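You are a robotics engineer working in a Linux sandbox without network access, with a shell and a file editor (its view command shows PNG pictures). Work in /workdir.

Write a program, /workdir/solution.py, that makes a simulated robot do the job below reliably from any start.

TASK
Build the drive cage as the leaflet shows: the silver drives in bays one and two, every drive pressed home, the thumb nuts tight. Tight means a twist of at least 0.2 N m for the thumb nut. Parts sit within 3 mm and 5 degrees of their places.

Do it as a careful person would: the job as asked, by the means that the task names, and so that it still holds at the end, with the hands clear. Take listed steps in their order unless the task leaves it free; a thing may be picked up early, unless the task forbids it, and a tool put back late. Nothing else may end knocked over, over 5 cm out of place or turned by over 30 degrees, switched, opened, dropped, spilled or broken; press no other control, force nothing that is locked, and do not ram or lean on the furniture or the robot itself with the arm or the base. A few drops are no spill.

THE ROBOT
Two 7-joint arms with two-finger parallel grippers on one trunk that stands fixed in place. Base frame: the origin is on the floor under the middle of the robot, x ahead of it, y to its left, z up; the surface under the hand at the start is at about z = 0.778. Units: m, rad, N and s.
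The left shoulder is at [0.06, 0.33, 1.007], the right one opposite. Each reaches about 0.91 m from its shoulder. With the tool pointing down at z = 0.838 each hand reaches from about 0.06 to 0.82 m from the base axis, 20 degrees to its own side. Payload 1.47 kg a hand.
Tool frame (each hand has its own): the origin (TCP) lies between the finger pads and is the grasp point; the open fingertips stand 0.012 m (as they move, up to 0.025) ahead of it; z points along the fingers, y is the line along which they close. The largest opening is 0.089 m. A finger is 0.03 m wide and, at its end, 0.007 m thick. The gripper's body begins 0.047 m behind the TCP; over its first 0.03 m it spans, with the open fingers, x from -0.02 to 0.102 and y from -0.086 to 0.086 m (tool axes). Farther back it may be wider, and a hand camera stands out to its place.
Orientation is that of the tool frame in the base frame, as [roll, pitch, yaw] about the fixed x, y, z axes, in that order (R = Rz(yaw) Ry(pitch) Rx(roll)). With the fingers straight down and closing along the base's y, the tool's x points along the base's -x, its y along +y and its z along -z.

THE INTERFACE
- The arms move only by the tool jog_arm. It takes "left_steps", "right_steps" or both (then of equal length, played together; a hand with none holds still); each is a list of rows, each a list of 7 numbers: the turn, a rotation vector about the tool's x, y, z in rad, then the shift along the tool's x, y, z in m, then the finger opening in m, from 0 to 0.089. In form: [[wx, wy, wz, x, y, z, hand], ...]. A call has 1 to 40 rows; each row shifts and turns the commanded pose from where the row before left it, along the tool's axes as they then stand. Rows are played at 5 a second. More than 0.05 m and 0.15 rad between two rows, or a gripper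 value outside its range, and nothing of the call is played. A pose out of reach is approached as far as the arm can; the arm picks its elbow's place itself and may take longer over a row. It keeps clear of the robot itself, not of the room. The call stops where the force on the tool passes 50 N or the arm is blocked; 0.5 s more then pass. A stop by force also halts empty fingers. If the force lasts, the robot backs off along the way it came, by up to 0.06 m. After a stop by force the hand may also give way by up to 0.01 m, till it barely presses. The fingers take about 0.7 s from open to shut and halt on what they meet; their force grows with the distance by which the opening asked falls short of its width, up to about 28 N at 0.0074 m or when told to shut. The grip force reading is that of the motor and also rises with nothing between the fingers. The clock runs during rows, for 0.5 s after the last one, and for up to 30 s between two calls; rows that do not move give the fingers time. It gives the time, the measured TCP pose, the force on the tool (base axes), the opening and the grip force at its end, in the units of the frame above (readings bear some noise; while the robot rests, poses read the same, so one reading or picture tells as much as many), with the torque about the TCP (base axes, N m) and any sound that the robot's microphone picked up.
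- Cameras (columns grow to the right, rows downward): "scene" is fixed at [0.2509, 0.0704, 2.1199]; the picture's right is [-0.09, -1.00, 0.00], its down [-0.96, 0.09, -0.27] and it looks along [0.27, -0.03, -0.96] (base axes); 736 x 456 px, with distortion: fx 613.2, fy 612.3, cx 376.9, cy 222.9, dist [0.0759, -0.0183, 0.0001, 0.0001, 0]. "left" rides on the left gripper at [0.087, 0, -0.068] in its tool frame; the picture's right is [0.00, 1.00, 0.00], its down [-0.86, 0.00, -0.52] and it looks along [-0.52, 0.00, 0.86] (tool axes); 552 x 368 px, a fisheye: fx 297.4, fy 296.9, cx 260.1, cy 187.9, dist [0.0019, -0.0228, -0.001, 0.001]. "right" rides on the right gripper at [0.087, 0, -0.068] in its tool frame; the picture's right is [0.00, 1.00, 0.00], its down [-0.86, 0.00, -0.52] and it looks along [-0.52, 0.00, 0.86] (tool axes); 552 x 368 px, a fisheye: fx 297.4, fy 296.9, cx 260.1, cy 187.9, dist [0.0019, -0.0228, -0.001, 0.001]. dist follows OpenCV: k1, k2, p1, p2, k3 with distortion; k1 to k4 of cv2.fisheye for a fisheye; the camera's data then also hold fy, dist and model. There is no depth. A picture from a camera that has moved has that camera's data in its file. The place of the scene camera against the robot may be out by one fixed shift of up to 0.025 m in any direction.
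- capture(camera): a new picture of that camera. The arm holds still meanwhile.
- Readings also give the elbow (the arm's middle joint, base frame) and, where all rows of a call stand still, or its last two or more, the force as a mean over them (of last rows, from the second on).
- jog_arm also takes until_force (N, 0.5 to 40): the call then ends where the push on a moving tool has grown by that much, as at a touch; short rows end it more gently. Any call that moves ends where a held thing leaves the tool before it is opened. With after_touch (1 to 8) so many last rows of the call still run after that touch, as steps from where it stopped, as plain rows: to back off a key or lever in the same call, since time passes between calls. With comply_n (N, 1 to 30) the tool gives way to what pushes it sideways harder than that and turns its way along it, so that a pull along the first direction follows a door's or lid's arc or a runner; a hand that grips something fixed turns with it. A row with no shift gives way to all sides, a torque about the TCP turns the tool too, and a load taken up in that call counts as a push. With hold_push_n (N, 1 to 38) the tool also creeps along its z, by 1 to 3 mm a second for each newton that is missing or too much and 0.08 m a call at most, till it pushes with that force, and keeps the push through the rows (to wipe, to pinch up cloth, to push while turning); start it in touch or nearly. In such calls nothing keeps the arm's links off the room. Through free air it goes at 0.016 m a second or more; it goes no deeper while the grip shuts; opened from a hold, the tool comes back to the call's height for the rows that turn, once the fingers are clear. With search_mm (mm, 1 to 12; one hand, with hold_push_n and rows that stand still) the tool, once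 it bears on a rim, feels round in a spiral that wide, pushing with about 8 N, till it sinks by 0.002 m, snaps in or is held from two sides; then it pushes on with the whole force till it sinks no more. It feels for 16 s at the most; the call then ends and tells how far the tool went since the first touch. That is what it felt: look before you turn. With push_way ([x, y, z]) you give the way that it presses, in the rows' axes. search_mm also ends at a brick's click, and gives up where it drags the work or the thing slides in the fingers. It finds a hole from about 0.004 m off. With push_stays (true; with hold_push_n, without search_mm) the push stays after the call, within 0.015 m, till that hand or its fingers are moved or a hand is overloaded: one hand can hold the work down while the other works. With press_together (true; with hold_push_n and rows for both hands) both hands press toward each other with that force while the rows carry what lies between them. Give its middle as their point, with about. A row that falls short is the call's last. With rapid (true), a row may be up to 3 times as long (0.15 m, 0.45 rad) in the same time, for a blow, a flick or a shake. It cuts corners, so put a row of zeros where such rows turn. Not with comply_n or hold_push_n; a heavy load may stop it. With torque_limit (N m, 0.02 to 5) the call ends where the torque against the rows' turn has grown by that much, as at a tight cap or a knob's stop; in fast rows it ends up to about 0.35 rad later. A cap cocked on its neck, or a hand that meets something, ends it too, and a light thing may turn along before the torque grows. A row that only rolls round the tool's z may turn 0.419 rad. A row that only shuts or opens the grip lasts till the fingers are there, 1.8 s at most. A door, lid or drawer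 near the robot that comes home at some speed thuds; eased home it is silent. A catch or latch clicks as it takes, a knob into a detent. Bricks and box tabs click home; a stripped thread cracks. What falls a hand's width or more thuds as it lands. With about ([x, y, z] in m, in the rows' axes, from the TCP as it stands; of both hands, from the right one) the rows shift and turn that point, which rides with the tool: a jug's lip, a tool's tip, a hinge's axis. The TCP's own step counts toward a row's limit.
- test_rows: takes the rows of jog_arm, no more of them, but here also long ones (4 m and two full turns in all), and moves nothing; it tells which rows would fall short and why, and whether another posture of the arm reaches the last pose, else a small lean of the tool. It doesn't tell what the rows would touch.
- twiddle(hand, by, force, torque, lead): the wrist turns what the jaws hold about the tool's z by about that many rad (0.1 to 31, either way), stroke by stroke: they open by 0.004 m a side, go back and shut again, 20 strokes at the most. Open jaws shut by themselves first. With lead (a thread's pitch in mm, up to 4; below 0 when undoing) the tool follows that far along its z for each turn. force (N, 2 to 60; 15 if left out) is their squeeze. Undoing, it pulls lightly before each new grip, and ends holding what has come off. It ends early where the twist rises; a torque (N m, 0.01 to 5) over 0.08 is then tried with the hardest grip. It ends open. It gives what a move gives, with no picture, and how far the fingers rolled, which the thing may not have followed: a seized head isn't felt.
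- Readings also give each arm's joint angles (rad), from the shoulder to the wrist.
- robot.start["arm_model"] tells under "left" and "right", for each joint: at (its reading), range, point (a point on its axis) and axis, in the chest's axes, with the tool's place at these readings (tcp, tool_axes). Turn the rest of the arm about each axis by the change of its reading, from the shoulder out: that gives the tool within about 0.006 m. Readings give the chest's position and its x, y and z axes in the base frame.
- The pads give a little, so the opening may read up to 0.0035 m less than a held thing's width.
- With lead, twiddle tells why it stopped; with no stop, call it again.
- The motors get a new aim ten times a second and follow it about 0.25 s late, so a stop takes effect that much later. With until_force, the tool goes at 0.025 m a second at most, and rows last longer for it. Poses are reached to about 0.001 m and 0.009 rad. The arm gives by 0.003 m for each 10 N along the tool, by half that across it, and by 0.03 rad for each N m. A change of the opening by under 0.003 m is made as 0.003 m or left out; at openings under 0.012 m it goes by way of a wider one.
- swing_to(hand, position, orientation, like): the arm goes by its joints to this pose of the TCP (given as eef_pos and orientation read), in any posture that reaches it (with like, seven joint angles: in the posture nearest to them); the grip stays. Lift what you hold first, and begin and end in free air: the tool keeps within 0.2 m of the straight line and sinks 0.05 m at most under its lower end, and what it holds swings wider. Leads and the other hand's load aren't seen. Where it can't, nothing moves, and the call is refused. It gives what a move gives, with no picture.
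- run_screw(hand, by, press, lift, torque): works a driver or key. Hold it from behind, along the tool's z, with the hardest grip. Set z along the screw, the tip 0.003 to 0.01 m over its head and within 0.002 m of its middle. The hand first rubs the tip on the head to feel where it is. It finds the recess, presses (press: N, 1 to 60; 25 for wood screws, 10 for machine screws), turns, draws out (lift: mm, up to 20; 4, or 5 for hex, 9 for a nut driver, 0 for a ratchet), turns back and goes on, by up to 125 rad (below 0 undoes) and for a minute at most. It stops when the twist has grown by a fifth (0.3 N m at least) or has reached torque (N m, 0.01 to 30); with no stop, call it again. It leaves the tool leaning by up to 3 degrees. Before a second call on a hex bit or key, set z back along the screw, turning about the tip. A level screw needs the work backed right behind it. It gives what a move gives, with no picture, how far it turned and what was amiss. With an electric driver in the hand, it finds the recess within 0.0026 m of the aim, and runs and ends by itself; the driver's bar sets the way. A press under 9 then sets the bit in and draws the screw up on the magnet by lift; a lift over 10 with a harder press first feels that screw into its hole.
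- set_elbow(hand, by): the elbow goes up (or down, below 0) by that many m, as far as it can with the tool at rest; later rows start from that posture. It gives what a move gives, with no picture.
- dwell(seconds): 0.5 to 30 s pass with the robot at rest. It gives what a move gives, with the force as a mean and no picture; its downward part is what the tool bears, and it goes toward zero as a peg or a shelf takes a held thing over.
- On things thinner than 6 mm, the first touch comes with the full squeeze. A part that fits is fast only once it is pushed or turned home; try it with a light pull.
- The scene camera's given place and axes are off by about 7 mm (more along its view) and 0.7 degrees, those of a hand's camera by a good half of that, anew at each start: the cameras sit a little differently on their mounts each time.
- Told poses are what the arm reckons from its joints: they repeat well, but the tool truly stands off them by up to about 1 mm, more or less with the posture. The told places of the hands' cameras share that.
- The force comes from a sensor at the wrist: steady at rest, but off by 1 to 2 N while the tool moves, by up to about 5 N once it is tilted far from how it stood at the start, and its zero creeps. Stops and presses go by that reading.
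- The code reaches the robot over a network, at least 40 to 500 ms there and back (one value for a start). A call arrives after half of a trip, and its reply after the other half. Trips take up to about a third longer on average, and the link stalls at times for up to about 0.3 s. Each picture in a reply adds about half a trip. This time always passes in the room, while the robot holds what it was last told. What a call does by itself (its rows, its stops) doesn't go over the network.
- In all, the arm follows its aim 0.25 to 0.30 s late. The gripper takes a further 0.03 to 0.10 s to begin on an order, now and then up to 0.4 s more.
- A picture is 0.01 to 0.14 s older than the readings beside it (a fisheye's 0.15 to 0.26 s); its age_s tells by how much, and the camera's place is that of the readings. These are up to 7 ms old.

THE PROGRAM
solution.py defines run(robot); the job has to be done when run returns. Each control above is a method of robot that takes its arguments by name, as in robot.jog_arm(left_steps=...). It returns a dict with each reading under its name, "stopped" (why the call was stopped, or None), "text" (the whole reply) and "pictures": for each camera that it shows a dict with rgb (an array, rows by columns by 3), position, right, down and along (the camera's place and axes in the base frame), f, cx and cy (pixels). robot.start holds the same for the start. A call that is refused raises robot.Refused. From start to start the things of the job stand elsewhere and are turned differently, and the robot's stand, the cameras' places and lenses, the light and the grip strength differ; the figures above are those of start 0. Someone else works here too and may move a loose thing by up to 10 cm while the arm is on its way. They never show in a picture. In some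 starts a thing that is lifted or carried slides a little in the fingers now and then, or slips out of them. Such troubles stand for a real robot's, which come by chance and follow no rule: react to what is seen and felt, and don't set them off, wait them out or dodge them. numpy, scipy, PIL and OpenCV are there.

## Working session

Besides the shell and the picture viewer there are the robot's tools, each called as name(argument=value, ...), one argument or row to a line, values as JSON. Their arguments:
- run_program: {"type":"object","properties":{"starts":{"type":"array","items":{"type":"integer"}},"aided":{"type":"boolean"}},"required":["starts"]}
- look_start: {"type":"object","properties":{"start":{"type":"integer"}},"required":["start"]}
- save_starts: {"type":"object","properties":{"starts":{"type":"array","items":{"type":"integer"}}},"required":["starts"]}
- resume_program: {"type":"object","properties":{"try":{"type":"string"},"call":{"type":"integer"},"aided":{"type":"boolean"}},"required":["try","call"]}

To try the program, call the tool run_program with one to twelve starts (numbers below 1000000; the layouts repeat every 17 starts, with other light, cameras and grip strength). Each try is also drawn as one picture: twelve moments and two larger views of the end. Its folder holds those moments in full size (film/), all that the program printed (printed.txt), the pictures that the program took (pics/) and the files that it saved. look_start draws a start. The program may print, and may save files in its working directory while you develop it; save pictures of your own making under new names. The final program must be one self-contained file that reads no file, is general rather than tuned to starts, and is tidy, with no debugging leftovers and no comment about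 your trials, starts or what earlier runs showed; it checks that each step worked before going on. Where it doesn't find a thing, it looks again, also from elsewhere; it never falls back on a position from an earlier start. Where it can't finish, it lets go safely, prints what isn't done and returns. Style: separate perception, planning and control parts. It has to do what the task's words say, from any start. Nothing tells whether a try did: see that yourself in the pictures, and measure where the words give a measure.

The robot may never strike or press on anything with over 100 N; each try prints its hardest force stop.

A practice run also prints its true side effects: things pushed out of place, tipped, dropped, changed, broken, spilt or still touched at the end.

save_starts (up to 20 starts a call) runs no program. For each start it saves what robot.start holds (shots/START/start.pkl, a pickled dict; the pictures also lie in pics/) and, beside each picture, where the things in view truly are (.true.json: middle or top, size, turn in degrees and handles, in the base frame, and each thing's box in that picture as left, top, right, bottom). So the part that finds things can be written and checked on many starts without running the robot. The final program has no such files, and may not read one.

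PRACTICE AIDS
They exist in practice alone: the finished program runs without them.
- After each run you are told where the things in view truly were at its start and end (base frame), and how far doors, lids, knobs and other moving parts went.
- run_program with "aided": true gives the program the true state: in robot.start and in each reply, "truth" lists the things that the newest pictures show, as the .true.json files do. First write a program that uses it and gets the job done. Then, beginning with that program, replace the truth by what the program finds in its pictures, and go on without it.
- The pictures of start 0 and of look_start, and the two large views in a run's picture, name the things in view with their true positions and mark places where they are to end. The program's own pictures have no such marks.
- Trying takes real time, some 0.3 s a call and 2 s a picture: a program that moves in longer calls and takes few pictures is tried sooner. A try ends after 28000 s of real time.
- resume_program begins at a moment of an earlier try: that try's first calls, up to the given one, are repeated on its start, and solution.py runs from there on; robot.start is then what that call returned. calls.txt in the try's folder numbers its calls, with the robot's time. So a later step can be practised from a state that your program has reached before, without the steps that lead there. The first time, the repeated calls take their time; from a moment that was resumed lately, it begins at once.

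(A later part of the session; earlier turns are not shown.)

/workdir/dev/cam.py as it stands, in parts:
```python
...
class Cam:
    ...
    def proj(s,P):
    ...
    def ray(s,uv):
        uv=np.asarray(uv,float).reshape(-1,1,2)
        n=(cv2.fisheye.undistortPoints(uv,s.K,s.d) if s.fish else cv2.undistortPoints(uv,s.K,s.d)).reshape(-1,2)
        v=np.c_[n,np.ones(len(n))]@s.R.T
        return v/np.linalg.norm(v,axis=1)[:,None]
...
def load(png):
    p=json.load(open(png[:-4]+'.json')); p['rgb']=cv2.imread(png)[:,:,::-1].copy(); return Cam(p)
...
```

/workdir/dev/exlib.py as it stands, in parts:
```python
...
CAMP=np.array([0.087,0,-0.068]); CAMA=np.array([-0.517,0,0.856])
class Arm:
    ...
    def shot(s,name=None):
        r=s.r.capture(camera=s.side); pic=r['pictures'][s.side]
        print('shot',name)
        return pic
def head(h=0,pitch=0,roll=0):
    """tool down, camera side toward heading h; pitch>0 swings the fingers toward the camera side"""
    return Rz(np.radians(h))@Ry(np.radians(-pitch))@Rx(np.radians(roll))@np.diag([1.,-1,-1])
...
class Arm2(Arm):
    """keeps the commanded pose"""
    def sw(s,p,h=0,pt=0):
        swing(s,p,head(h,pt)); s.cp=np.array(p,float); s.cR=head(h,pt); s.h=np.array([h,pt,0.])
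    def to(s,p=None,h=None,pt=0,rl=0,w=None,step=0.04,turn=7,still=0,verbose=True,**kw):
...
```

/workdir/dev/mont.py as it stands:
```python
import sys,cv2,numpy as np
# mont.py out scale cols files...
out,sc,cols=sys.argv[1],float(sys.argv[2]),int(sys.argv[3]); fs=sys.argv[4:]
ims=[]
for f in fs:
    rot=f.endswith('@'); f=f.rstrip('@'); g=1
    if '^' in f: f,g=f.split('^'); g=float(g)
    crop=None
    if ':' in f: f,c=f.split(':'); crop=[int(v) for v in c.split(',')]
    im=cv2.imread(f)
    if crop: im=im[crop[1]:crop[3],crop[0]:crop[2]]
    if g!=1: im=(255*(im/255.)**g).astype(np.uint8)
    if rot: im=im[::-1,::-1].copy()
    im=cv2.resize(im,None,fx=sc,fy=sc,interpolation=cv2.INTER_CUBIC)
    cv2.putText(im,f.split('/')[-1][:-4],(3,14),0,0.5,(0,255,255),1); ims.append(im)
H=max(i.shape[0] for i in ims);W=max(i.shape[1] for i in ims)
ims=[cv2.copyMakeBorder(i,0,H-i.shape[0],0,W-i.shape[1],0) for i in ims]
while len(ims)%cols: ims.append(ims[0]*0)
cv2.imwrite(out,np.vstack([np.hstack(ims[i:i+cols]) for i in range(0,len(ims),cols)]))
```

```bash
cd /workdir; cat > dev/ba.py <<'EOF'
import sys,glob; sys.path.insert(0,'/workdir/dev')
from cam import *
from scipy.optimize import least_squares
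from scipy.spatial.transform import Rotation as Rot
import copy
np.set_printoptions(precision=4,suppress=True,linewidth=200)
def adj(c,x):
    d=copy.copy(c); d.p=c.p+c.R@x[:3]; d.R=c.R@Rot.from_rotvec(x[3:6]).as_matrix(); return d
def calib(files):
    cams=[load(f) for f in files]
    sift=cv2.SIFT_create(contrastThreshold=0.02,enable_precise_upscale=True); F=[]
    for c in cams:
        k,d=sift.detectAndCompute(cv2.cvtColor(c.rgb,cv2.COLOR_RGB2GRAY),None)
        uv=np.array([p.pt for p in k]); F.append((c.ray(uv)@c.R,d))
    A=[]
    for i in range(len(cams)):
        for j in range(i):
            if np.linalg.norm(cams[i].p-cams[j].p)<0.03: continue
            m=cv2.BFMatcher().knnMatch(F[i][1],F[j][1],k=2)
            for a,b in m:
                if a.distance<0.7*b.distance and np.linalg.norm(F[i][0][a.queryIdx]-F[j][0][a.trainIdx])>0.02: A.append((i,j,*F[i][0][a.queryIdx],*F[j][0][a.trainIdx]))
    A=np.array(A); I=A[:,0].astype(int);J=A[:,1].astype(int)
    P=np.array([c.p for c in cams]);R=np.array([c.R for c in cams])
    def res(x):
        p=P+R@x[:3]; Q=R@Rot.from_rotvec(x[3:]).as_matrix()
        a=np.einsum('nij,nj->ni',Q[I],A[:,2:5]); b=np.einsum('nij,nj->ni',Q[J],A[:,5:8]); t=p[I]-p[J]; t/=np.linalg.norm(t,axis=1)[:,None]
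        e=np.einsum('ni,ni->n',np.cross(a,b),t); s=np.sqrt(np.sum(np.cross(a,t)**2,1)+np.sum(np.cross(b,t)**2,1))
        return e/s*297
    x=np.zeros(6)
    for s in (5,2,1,0.5): r=least_squares(res,x,loss='cauchy',f_scale=s,x_scale=0.001); x=r.x
    e=res(x); ok=abs(e)<1.5
    print(len(e),ok.sum(),'rms',e[ok].std(),'x',x*1000,'sd',np.sqrt(np.diag(np.linalg.inv(r.jac.T@r.jac)))*0.5*1000)
    return x
if __name__=='__main__':
    out={}
    for side in ('right','left'):
        for run in ('003','004','005','00[345]'):
            fs=sorted(glob.glob(f'runs/{run}_start2/pics/*_{side}.png'))
            print(side,run,len(fs)); out[side]=calib(fs)
    pickle.dump(out,open('dev/mount2.pkl','wb'))
EOF
python3 dev/ba.py; D=runs/004_start2/pics; E=runs/005_start2/pics; python3 dev/mont.py pics/a.png 1.2 3 $D/052_right.png $D/055_right.png $D/058_right.png $D/060_right.png $D/063_right.png $D/068_right.png $D/095_left.png $D/098_left.png $D/100_left.png $E/104_left.png $E/067_right.png $E/078_right.png^0.5
```

```text
right 003 17
6376 3464 rms 0.5263680532507106 x [ 4.2248  1.2288 -8.76    2.106   8.4748 -0.3268] sd [0.2716 0.2196 0.1529 0.348  0.2844 0.2561]
right 004 16
3398 766 rms 0.6529842493388839 x [ 4.2217 -0.1519 -6.2348  1.1399  7.4898  0.5566] sd [0.1168 0.2339 0.3616 0.5943 0.4245 0.456 ]
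right 005 11
1520 353 rms 0.5918049875339376 x [ 4.1207  0.0243 -6.3068  0.5995  7.6382  0.3855] sd [0.1968 0.2224 0.276  1.0148 0.7673 0.8809]
right 00[345] 44
29109 8816 rms 0.5879639573189938 x [ 4.1744  0.3664 -7.2722  1.3263  7.4613  1.1997] sd [0.0373 0.0601 0.0639 0.1587 0.1246 0.1292]
left 003 3
60 13 rms 0.635350102481265 x [-3.4089e+10 -8.7762e+09  5.4303e+09  8.9460e+02  3.1729e+02  2.1172e+02] sd [5.3416e+14 1.3752e+14 8.5091e+13 9.5996e-01 1.5584e+02 3.9426e+02]
left 004 4
123 49 rms 0.5154278258377814 x [ 17.4389  37.7959 -67.5819 -13.0901 -49.6127  48.0325] sd [ 7.9282 31.6887 63.7728  4.4917  9.5192 20.5581]
left 005 7
527 143 rms 0.5107915550293676 x [ -0.3831 -14.5905  28.2302  -0.7193  -7.2766  -8.27  ] sd [0.1996 5.0249 8.5845 1.0216 1.017  1.477 ]
left 00[345] 14
2046 418 rms 0.7140645036765839 x [  0.309   -0.627    3.3117  -1.5722 -10.8034  -1.1104] sd [0.0786 0.8129 1.3574 0.5626 0.4704 0.6672]
```

View /workdir/pics/a.png

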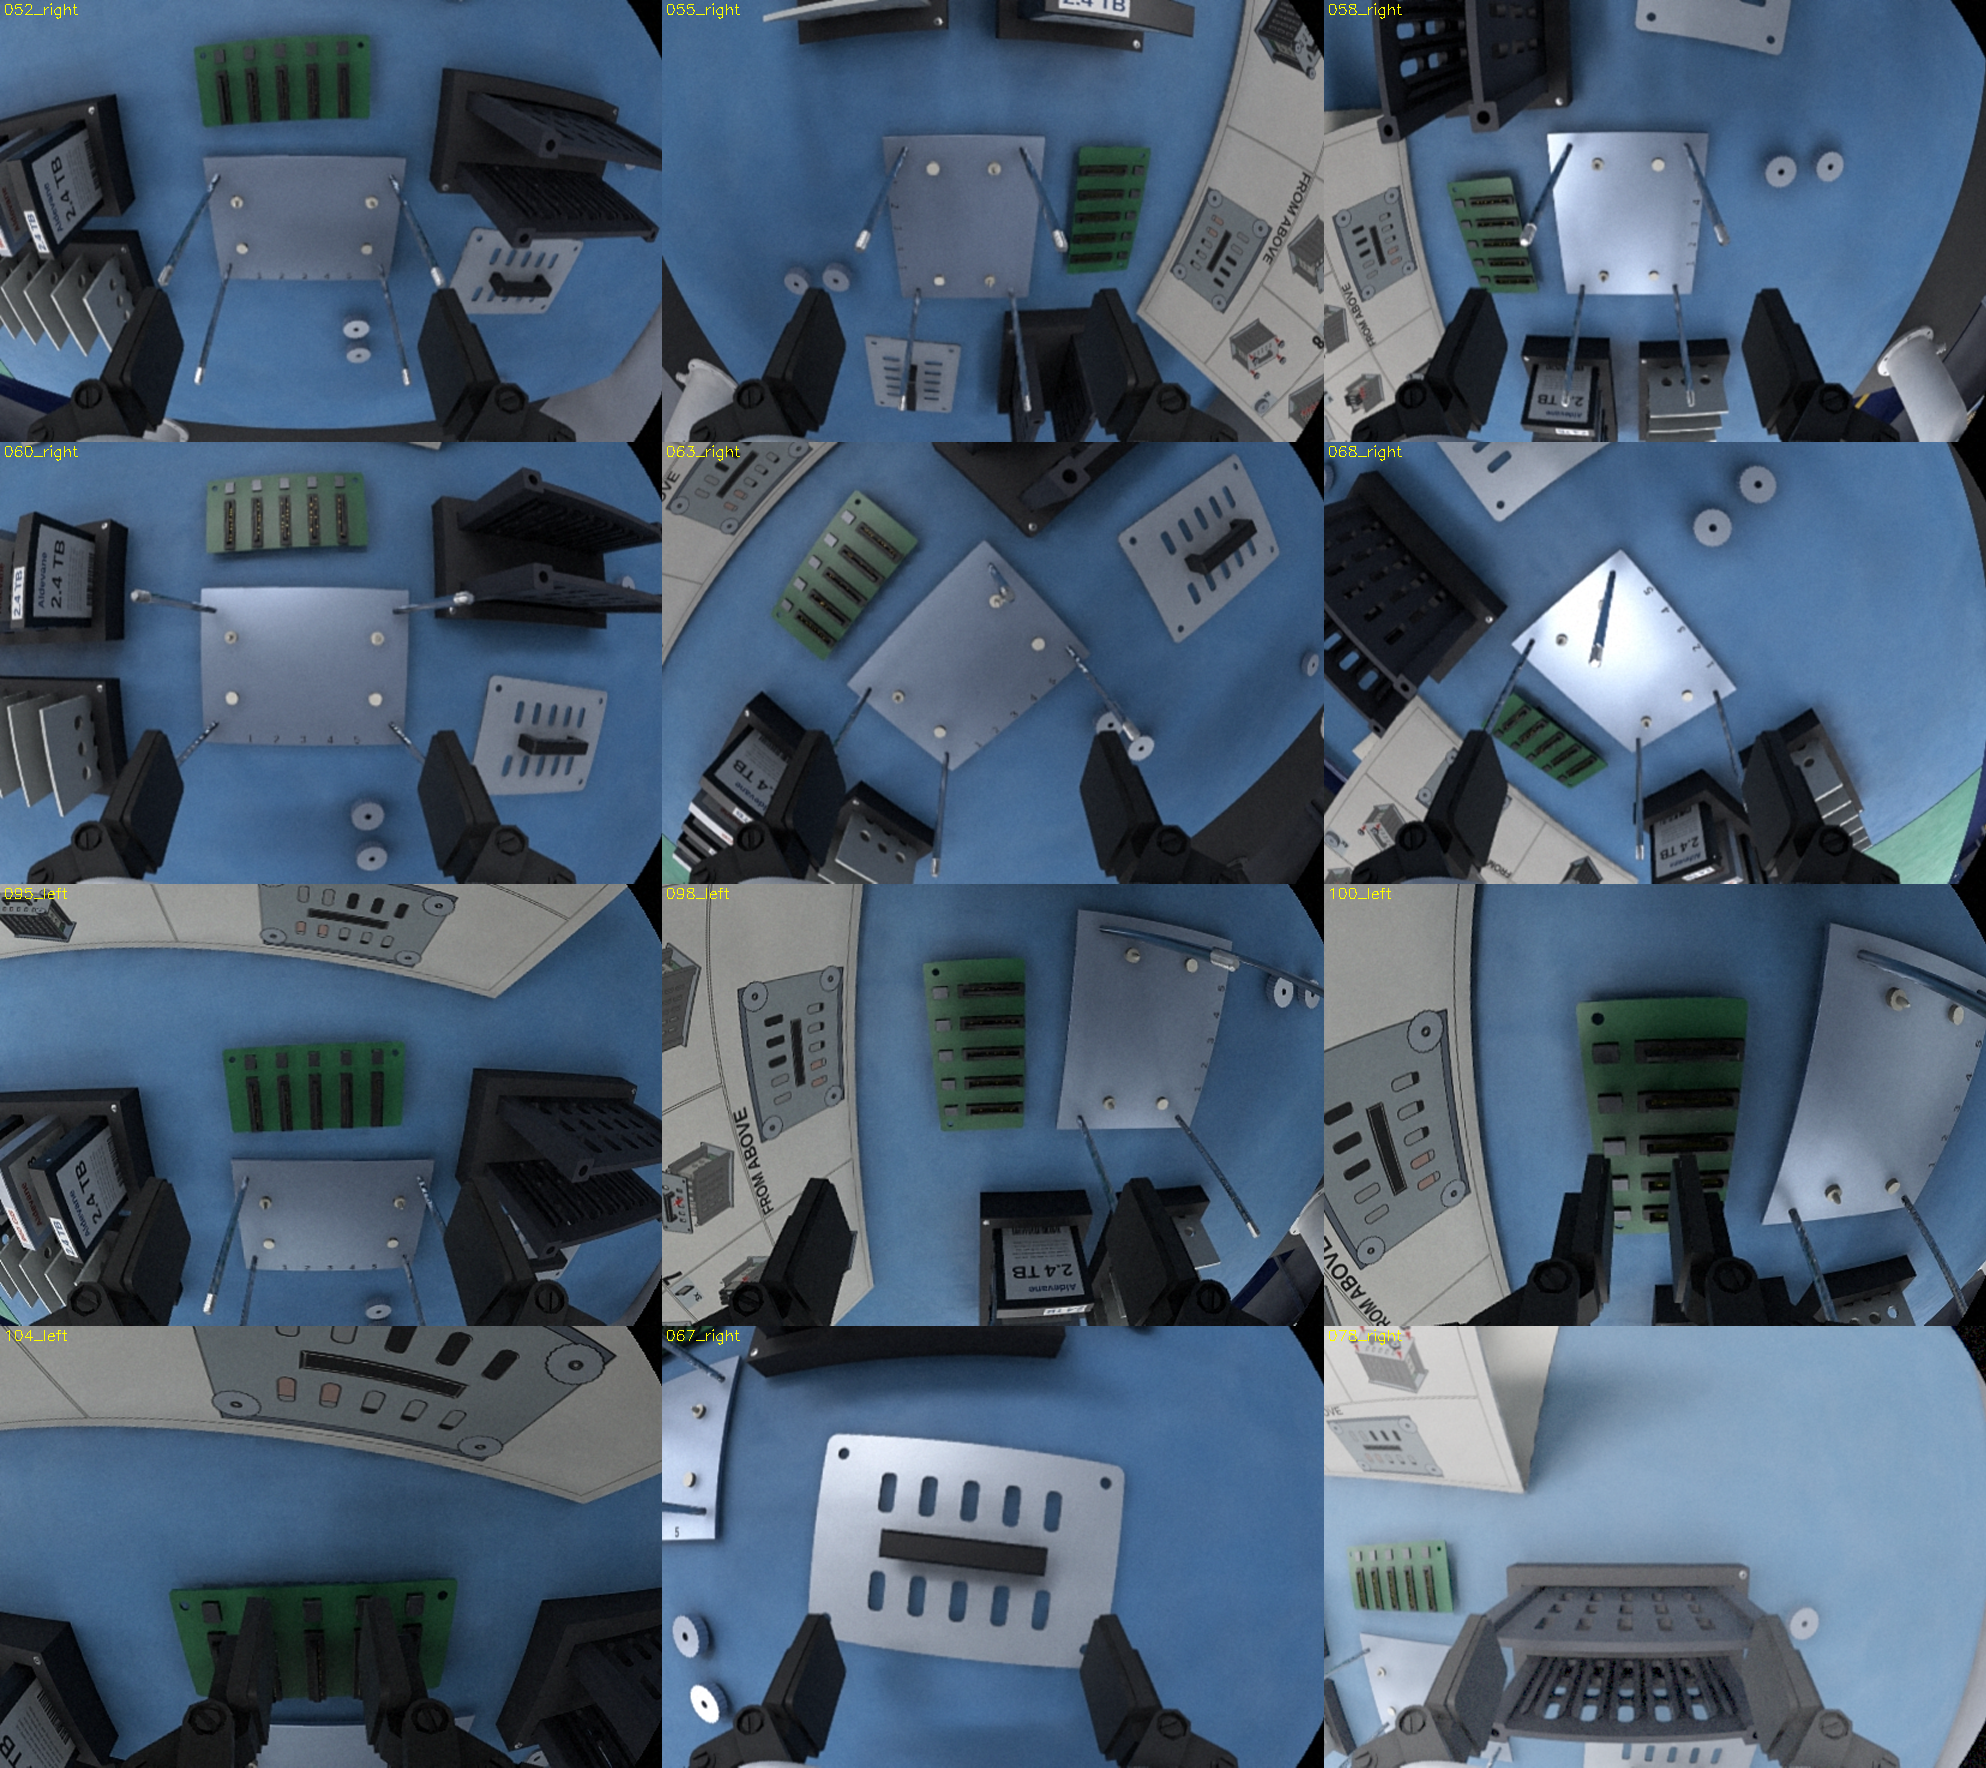

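```bash
cd /workdir; cat > dev/ortho.py <<'EOF'
import sys; sys.path.insert(0,'/workdir/dev')
from ba import *
M2={'right':np.array([4.2,0.0,-6.3,1.0,7.5,0.5])/1000,'left':np.array([0.3,-0.6,3.3,-1.5,-10.8,-1.1])/1000}
def ld(f,M=M2): return adj(load(f),M['right' if 'right' in f else 'left'])
def frame(x,y,yaw,z=0.778):
    return np.array([x,y,z]),Rot.from_euler('z',yaw,degrees=True).as_matrix()
def ortho(c,fr,ax,val,ur,vr,s=5,g=1,grid=10,gain=1):
    """plane: ax='z' -> u=X,v=Y ; 'y' -> u=X,v=Z ; 'x' -> u=Y,v=Z ; mm"""
    u=np.arange(ur[0]*s,ur[1]*s+1)/s; v=np.arange(vr[1]*s,vr[0]*s-1,-1)/s
    U,V=np.meshgrid(u,v); W=np.full_like(U,val)
    P=np.stack({'z':(U,V,W),'y':(U,W,V),'x':(W,U,V)}[ax],-1)/1000@fr[1].T+fr[0]
    uv=c.proj(P).astype(np.float32)
    im=cv2.remap(c.rgb[:,:,::-1],uv[...,0],uv[...,1],cv2.INTER_CUBIC)
    im=np.clip(255*gain*(im/255.)**g,0,255).astype(np.uint8).copy()
    for a in range(int(np.ceil(ur[0]/grid))*grid,ur[1]+1,grid):
        cv2.putText(im,str(a),(int((a-ur[0])*s)-8,10),0,0.35,(0,255,255),1)
        for b in range(int(np.ceil(vr[0]/grid))*grid,vr[1]+1,grid):
            cv2.drawMarker(im,(int((a-ur[0])*s),int((vr[1]-b)*s)),(0,0,255),cv2.MARKER_CROSS,5,1)
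    for b in range(int(np.ceil(vr[0]/grid))*grid,vr[1]+1,grid): cv2.putText(im,str(b),(0,int((vr[1]-b)*s)+4),0,0.35,(0,255,255),1)
    return im
def sheet(ims,cols,out):
    H=max(i.shape[0] for i in ims);W=max(i.shape[1] for i in ims)
    ims=[cv2.copyMakeBorder(i,0,H-i.shape[0]+3,0,W-i.shape[1]+3,0) for i in ims]
    while len(ims)%cols: ims.append(ims[0]*0)
    cv2.imwrite(out,np.vstack([np.hstack(ims[i:i+cols]) for i in range(0,len(ims),cols)]))
EOF
python3 - <<'EOF'
import sys; sys.path.insert(0,'/workdir/dev')
from ortho import *
D='runs/004_start2/pics/';E='runs/005_start2/pics/';C='runs/003_start2/pics/'
fl=frame(0.547,0.038,-90); bp=frame(0.662,0.052,-87); cv=frame(0.481,-0.18,-97)
sheet([ortho(ld(D+'060_right.png'),fl,'z',4,(-85,85),(-65,65)),ortho(ld(D+'058_right.png'),fl,'z',4,(-85,85),(-65,65)),
 ortho(ld(E+'067_right.png'),cv,'z',3,(-85,85),(-65,65)),ortho(ld(E+'069_right.png'),cv,'z',3,(-85,85),(-65,65)),
 ortho(ld(C+'024_right.png'),bp,'z',12,(-65,65),(-35,35),s=6.5,g=0.6),ortho(ld(D+'100_left.png'),bp,'z',12,(-65,65),(-35,35),s=6.5,g=0.6)],2,'pics/a.png')
EOF
```

```text
(no output)
```

View /workdir/pics/a.png

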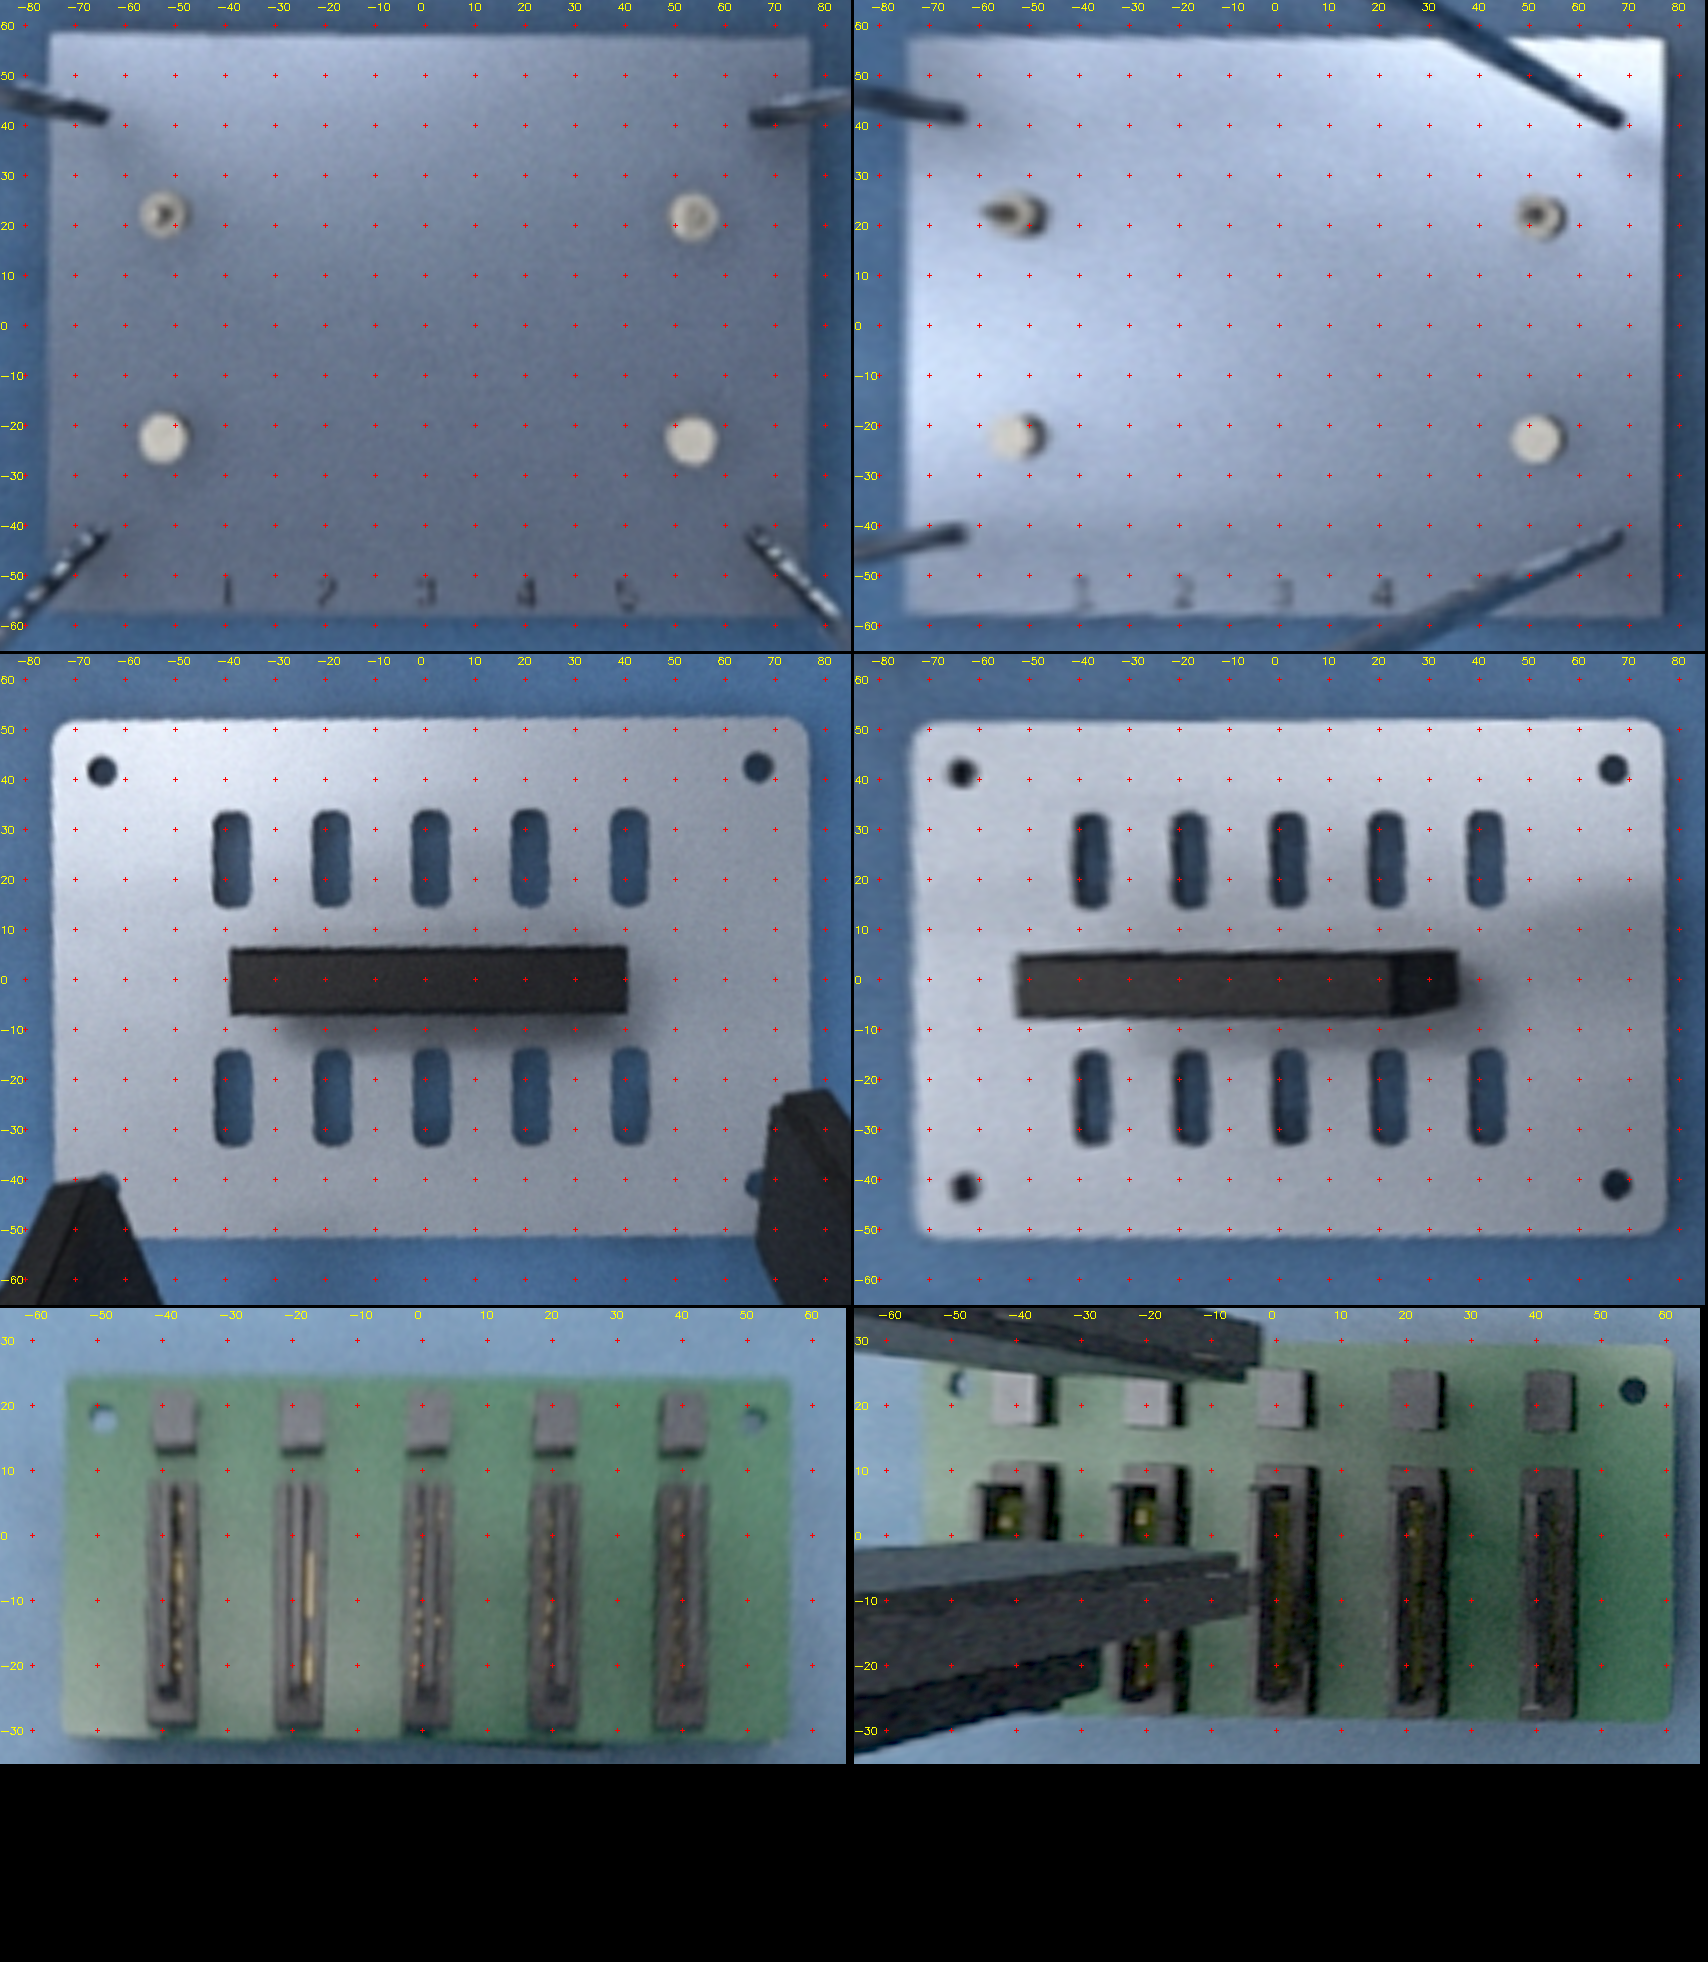

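```bash
cd /workdir; cat dev/exlib.py > solution.py; cat >> solution.py <<'EOF'
def run(robot):
    L=Arm2(robot,'left'); A=Arm2(robot,'right')
    def see(a,p,h,pt=0,rl=0,w=None,name=''):
        a.to(p,h,pt,rl,w=w,still=3); a.shot(name)
    def view(a,P,d,h,pt=0,name=''):
        see(a,np.array(P)-head(h,pt)@(CAMP+d*CAMA),h,pt,name=name)
    L.sw([0.35,0.35,1.08]); A.sw([0.45,-0.15,1.08])
    F=np.array([0.547,0.038,0.782])
    for h,pt,d in ((0,0,0.27),(90,0,0.27),(0,25,0.25),(-90,0,0.27)): view(A,F,d,h,pt,'floor')
    for p,h,pt in (([0.63,-0.145,0.93],-90,0),([0.67,-0.145,0.93],0,0),([0.62,-0.145,0.92],0,25),([0.63,-0.145,0.93],90,0),([0.604,-0.145,0.925],90,0),([0.63,-0.145,0.93],150,0)):
        see(A,p,h,pt,name='wall')
    A.to([0.45,-0.15,0.96],90)
    see(A,[0.481,-0.16,0.86],90,name='cover')
    see(A,[0.47,-0.16,0.87],0,name='cover')
    A.to([0.45,-0.15,0.96],-90)
    see(A,[0.40,-0.03,0.83],-90,name='nut')
    see(A,[0.40,0.01,0.83],-90,-25,name='nut')
    A.to([0.40,-0.03,0.96],-90)
    A.to([0.45,-0.3,1.0],0)
    for h,pt,d in ((0,0,0.27),(90,0,0.27),(0,25,0.25),(-90,0,0.27)): view(L,F,d,h,pt,'floor')
    see(L,[0.662,0.052,0.93],-90,name='bp')
    see(L,[0.662,0.052,0.85],-90,w=0.04,name='bp')
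    see(L,[0.662,0.052,0.93],-90,w=0.089,name='bp')
    see(L,[0.55,0.295,0.95],-90,name='racks')
    see(L,[0.615,0.295,0.93],0,name='racks')
    see(L,[0.49,0.295,0.91],0,name='racks')
    see(L,[0.55,0.295,0.95],90,name='racks')
    # the left hand seen by the right camera
    L.to([0.42,0.06,1.0],0,w=0.02)
    see(A,[0.42,-0.06,1.0],-90,-55,name='left hand')
    see(L,[0.42,0.06,1.0],-90,name='x'); A.shot('left hand')
    L.to([0.4,0.3,1.05],0); A.to([0.45,-0.05,1.0],0,w=0.04)
    # lift the floor by the rod at cage (66,-42)
    rod=np.array([0.547-0.042,0.038-0.066])
    A.to([*rod,0.95],-32.5); A.to([*rod,0.885],until_force=8); A.shot('rod')
    A.to(w=0.0,still=3); print(robot.dwell(seconds=1)['text'])
    A.to([*rod,0.925],step=0.01,still=3); print(robot.dwell(seconds=1)['text']); A.shot('lifted'); L.shot('lifted'); robot.capture(camera='scene')
    A.to([0.45,-0.10,0.925],-32.5+60,step=0.015,turn=3,still=3); A.shot('moved')
    A.to([0.47,-0.05,0.925],-32.5+40,step=0.015,turn=3,still=3); A.shot('moved')
    A.to([0.47,-0.05,0.885],step=0.005,still=3); A.shot('down')
    A.to(w=0.04,still=3); A.to([0.47,-0.05,0.98]); A.shot('free')
EOF
```

```text
(no output)
```

run_program(
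  starts=[2],
)

```text
start 2: the program ran to its end; ended at 141 s after 83 calls; force stops 0; side effects: none; picture: runs/006_start2/film.png
truly, at the start (base frame, m): cage floor middle [0.547, 0.038, 0.843], turned -90.0 degrees; backplane middle [0.662, 0.052, 0.793], turned -87.0 degrees; grooved wall middle [0.604, -0.145, 0.837], turned -90.0 degrees; grooved wall middle [0.656, -0.145, 0.837], turned 90.0 degrees; divider middle [0.49, 0.385, 0.822], turned -90.0 degrees; divider middle [0.49, 0.349, 0.822], turned -90.0 degrees; divider middle [0.49, 0.313, 0.822], turned -90.0 degrees; divider middle [0.49, 0.277, 0.822], turned -90.0 degrees; divider middle [0.49, 0.241, 0.822], turned -90.0 degrees; divider middle [0.49, 0.205, 0.822], turned -90.0 degrees; cage cover middle [0.481, -0.18, 0.792], turned -97.0 degrees; flash drive middle [0.615, 0.249, 0.832], turned -90.0 degrees; flash drive middle [0.615, 0.387, 0.832], turned -90.0 degrees; disk drive middle [0.615, 0.203, 0.832], turned -90.0 degrees; disk drive middle [0.615, 0.295, 0.832], turned -90.0 degrees; disk drive middle [0.615, 0.341, 0.832], turned -90.0 degrees
truly, at the end (base frame, m): cage floor middle [0.469, 0.03, 0.849], turned -55.0 degrees; backplane middle [0.662, 0.052, 0.793], turned -87.0 degrees; grooved wall middle [0.604, -0.145, 0.837], turned -90.0 degrees; grooved wall middle [0.656, -0.145, 0.837], turned 90.0 degrees; divider middle [0.49, 0.385, 0.822], turned -90.0 degrees; divider middle [0.49, 0.349, 0.822], turned -90.0 degrees; divider middle [0.49, 0.313, 0.822], turned -90.0 degrees; divider middle [0.49, 0.277, 0.822], turned -90.0 degrees; divider middle [0.49, 0.241, 0.822], turned -90.0 degrees; divider middle [0.49, 0.205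, 0.822], turned -90.0 degrees; cage cover middle [0.481, -0.18, 0.792], turned -97.0 degrees; flash drive middle [0.615, 0.249, 0.832], turned -90.0 degrees; flash drive middle [0.615, 0.387, 0.832], turned -90.0 degrees; disk drive middle [0.615, 0.203, 0.832], turned -90.0 degrees; disk drive middle [0.615, 0.295, 0.832], turned -90.0 degrees; disk drive middle [0.615, 0.341, 0.832], turned -90.0 degrees
3]
left_wrist_torque: [0.01, -0.01, 0.0]
left_width: 0.02
left_finger_force: 0.1
left_joint angles: [-0.15, -0.478, 0.188, 2.251, 0.093, 1.363, -0.005]
left_elbow: [-0.0269, 0.3069, 1.291]
right_eef_pos: [0.5049, -0.0284, 0.8859]
right_orientation: [3.138, 0.002, -0.566]
right_wrist_force: [-1.7, -1.4, 0.6]
right_mean force: [-1.72, -1.62, 0.68]
right_wrist_torque: [-0.13, -0.01, -0.01]
right_width: 0.0049
right_finger_force: 26.2
right_joint angles: [0.232, 0.333, 0.401, 1.883, -0.157, 0.96, 1.269]
right_elbow: [0.1929, -0.278, 1.2681]
chest position: [0.0, 0.0, 1.007]
chest axes: [[1.0, 0.0, 0.0], [0.0, 1.0, 0.0001], [0.0, -0.0001, 1.0]]
right to [ 0.505 -0.028  0.925] [-32.5   0.    0. ] err [1.2 0.  0.6] [-0.3 -3.4  2.2] w 0.0049 g 26.5 F [ 0.2 -0.3 -6.3] T [-0.37  0.3   0.  ] None 123.3 2.9 q3 0.408
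t: 124.8
left_eef_pos: [0.4006, 0.2992, 1.0488]
left_orientation: [3.136, 0.0, -0.003]
left_wrist_force: [0.1, -0.4, 0.4]
left_mean force: [-0.01, -0.33, 0.31]
left_wrist_torque: [0.06, 0.02, 0.0]
left_width: 0.02
left_finger_force: 0.0
left_joint angles: [-0.15, -0.478, 0.188, 2.251, 0.093, 1.363, -0.005]
left_elbow: [-0.0269, 0.3069, 1.291]
right_eef_pos: [0.5062, -0.0281, 0.9257]
right_orientation: [-3.14, -0.003, -0.565]
right_wrist_force: [0.2, -0.3, -6.2]
right_mean force: [0.08, 0.01, -6.32]
right_wrist_torque: [-0.37, 0.31, 0.0]
right_width: 0.0049
right_finger_force: 26.3
right_joint angles: [0.229, 0.283, 0.408, 1.833, -0.131, 1.049, 1.251]
right_elbow: [0.1799, -0.281, 1.2751]
chest position: [0.0001, 0.0, 1.007]
chest axes: [[1.0, 0.0, -0.0001], [0.0, 1.0, 0.0], [0.0001, 0.0, 1.0]]
shot lifted
shot lifted
right to [ 0.45  -0.1    0.925] [27.5  0.   0. ] err [ 0.1 -0.1  1. ] [ 0.4 -2.  -6. ] w 0.0049 g 26.0 F [ 0.   0.  -6.2] T [-0.45 -0.19  0.  ] None 131.1 6.3 q3 0.449
shot moved
right to [ 0.47  -0.05   0.925] [7.5 0.  0. ] err [0.2 0.2 0.3] [0.6 0.1 3.1] w 0.0049 g 25.8 F [ 0.   0.  -6.3] T [-0.48 -0.08 -0.01] None 133.8 2.0 q3 0.466
shot moved
right to [ 0.47  -0.05   0.885] [7.5 0.  0. ] err [ 6.  -0.7 10. ] [11.9 -9.6 -4.8] w 0.0049 g 26.0 F [ 4.2 -2.7  8.1] T [-0.35  0.05 -0.02] None 136.7 2.6 q3 0.452
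shot down
right to [ 0.47  -0.05   0.885] [7.5 0.  0. ] err [ 5.2 -1.3 10.2] [11.1 -3.6 -4.9] w 0.04 g 0.0 F [-0.2 -0.2  0.3] T [ 0.03 -0.02 -0.01] None 139.2 1.6 q3 0.452
right to [ 0.47 -0.05  0.98] [7.5 0.  0. ] err [-0.1  0.4  0.4] [ 0.1 -5.  -4.9] w 0.04 g 0.0 F [ 0.2  0.2 -0.1] T [-0.04  0.03  0.01] None 140.4 0.8 q3 0.461
shot free
```

```bash
cd /workdir; cut -c1-200 runs/006_start2/printed.txt | grep -v -e '^left_' -e '^chest' -e joint -e elbow | tail -42; ls runs/006_start2/pics/ | grep png | tr '\n' ' '
```

```text
left to [0.55  0.295 0.95 ] [90.  0.  0.] err [ 0.8 -1.1  0.4] [-2.  -0.4 -3.8] w 0.0884 g 0.1 F [-0.3 -0.4  0.3] T [ 0.04 -0.04  0.  ] None 93.3 1.8 q3 0.175
shot racks
left to [0.42 0.06 1.  ] [0. 0. 0.] err [-0.4 -1.  -0.3] [ 0.6 -2.  -4. ] w 0.02 g 0.0 F [-0.2 -0.1  0. ] T [ 0.01 -0.02  0.  ] None 96.6 2.0 q3 0.424
right to [ 0.42 -0.06  1.  ] [-90. -55.   0.] err [0.3 0.3 0.9] [-4.9 -2.1  0.9] w 0.0887 g 0.0 F [-0.2  1.3 -0.8] T [-0.02 -0.04 -0.02] None 101.0 2.2 q3 0.29
shot left hand
left to [0.42 0.06 1.  ] [-90.   0.   0.] err [-0.2 -0.9  0. ] [-4.  -1.6 -2.2] w 0.02 g 0.0 F [ 0.  -0.3  0.3] T [0.05 0.   0.  ] None 104.9 1.7 q3 0.353
shot x
shot left hand
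left to [0.4  0.3  1.05] [0. 0. 0.] err [ 0.5 -0.8 -1.1] [-5.6  0.  -2. ] w 0.02 g 0.1 F [ 0.  -0.4  0. ] T [0.06 0.   0.  ] None 108.3 1.6 q3 0.188
right to [ 0.45 -0.05  1.  ] [0. 0. 0.] err [0.1 0.5 1. ] [-1.6 -4.  -3. ] w 0.0403 g 0.1 F [0.2 0.5 0.5] T [-0.08  0.03  0.  ] None 112.1 1.9 q3 0.471
right to [ 0.505 -0.028  0.95 ] [-32.5   0.    0. ] err [0.6 0.2 0.7] [-0.3  2.5  0.2] w 0.0403 g 0.0 F [0.4 0.  0.5] T [-0.02  0.05 -0.01] None 113.7 1.0 q3 0.421
right to [ 0.505 -0.028  0.885] [-32.5   0.    0. ] err [ 0.2 -0.1  0.6] [-0.3  2.5  1.2] w 0.0403 g 0.0 F [-0.2  0.2  0.5] T [-0.03 -0.04  0.  ] None 116.9 1.5 q3 0.401
shot rod
right to [ 0.505 -0.028  0.885] [-32.5   0.    0. ] err [-0.1 -0.4  0.9] [-2.   3.6  1.2] w 0.0049 g 26.1 F [-1.7 -1.4  0.8] T [-0.13 -0.01  0.  ] None 118.8 1.6 q3 0.401
t: 120.4
right_eef_pos: [0.5049, -0.0284, 0.8859]
right_orientation: [3.138, 0.002, -0.566]
right_wrist_force: [-1.7, -1.4, 0.6]
right_mean force: [-1.72, -1.62, 0.68]
right_wrist_torque: [-0.13, -0.01, -0.01]
right_width: 0.0049
right_finger_force: 26.2
right to [ 0.505 -0.028  0.925] [-32.5   0.    0. ] err [1.2 0.  0.6] [-0.3 -3.4  2.2] w 0.0049 g 26.5 F [ 0.2 -0.3 -6.3] T [-0.37  0.3   0.  ] None 123.3 2.9 q3 0.408
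t: 124.8
right_eef_pos: [0.5062, -0.0281, 0.9257]
right_orientation: [-3.14, -0.003, -0.565]
right_wrist_force: [0.2, -0.3, -6.2]
right_mean force: [0.08, 0.01, -6.32]
right_wrist_torque: [-0.37, 0.31, 0.0]
right_width: 0.0049
right_finger_force: 26.3
shot lifted
shot lifted
right to [ 0.45  -0.1    0.925] [27.5  0.   0. ] err [ 0.1 -0.1  1. ] [ 0.4 -2.  -6. ] w 0.0049 g 26.0 F [ 0.   0.  -6.2] T [-0.45 -0.19  0.  ] None 131.1 6.3 q3 0.449
shot moved
right to [ 0.47  -0.05   0.925] [7.5 0.  0. ] err [0.2 0.2 0.3] [0.6 0.1 3.1] w 0.0049 g 25.8 F [ 0.   0.  -6.3] T [-0.48 -0.08 -0.01] None 133.8 2.0 q3 0.466
shot moved
right to [ 0.47  -0.05   0.885] [7.5 0.  0. ] err [ 6.  -0.7 10. ] [11.9 -9.6 -4.8] w 0.0049 g 26.0 F [ 4.2 -2.7  8.1] T [-0.35  0.05 -0.02] None 136.7 2.6 q3 0.452
shot down
right to [ 0.47  -0.05   0.885] [7.5 0.  0. ] err [ 5.2 -1.3 10.2] [11.1 -3.6 -4.9] w 0.04 g 0.0 F [-0.2 -0.2  0.3] T [ 0.03 -0.02 -0.01] None 139.2 1.6 q3 0.452
right to [ 0.47 -0.05  0.98] [7.5 0.  0. ] err [-0.1  0.4  0.4] [ 0.1 -5.  -4.9] w 0.04 g 0.0 F [ 0.2  0.2 -0.1] T [-0.04  0.03  0.01] None 140.4 0.8 q3 0.461
shot free
000_left.png 000_right.png 000_scene.png 005_right.png 008_right.png 010_right.png 013_right.png 015_right.png 018_right.png 020_right.png 023_right.png 025_right.png 027_right.png 031_right.png 034_right.png 038_right.png 040_right.png 045_left.png 048_left.png 050_left.png 053_left.png 055_left.png 057_left.png 060_left.png 062_left.png 065_left.png 067_left.png 070_left.png 074_right.png 076_left.png 077_right.png 084_right.png 090_right.png 091_left.png 092_scene.png 094_right.png 097_right.png 099_right.png 102_right.png 
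```

```bash
cd /workdir; D=runs/006_start2/pics; python3 dev/mont.py pics/a.png 1.2 3 $D/074_right.png^0.6 $D/077_right.png^0.6 $D/084_right.png $D/090_right.png $D/097_right.png $D/102_right.png $D/038_right.png $D/040_right.png $D/057_left.png^0.7;  python3 dev/mont.py pics/b.png 2.2 2 $D/020_right.png:60,130,500,368^0.45 $D/023_right.png:60,100,500,338^0.45 $D/025_right.png:60,0,500,300^0.45 $D/027_right.png:60,30,500,330^0.45
```

```text
(no output)
```

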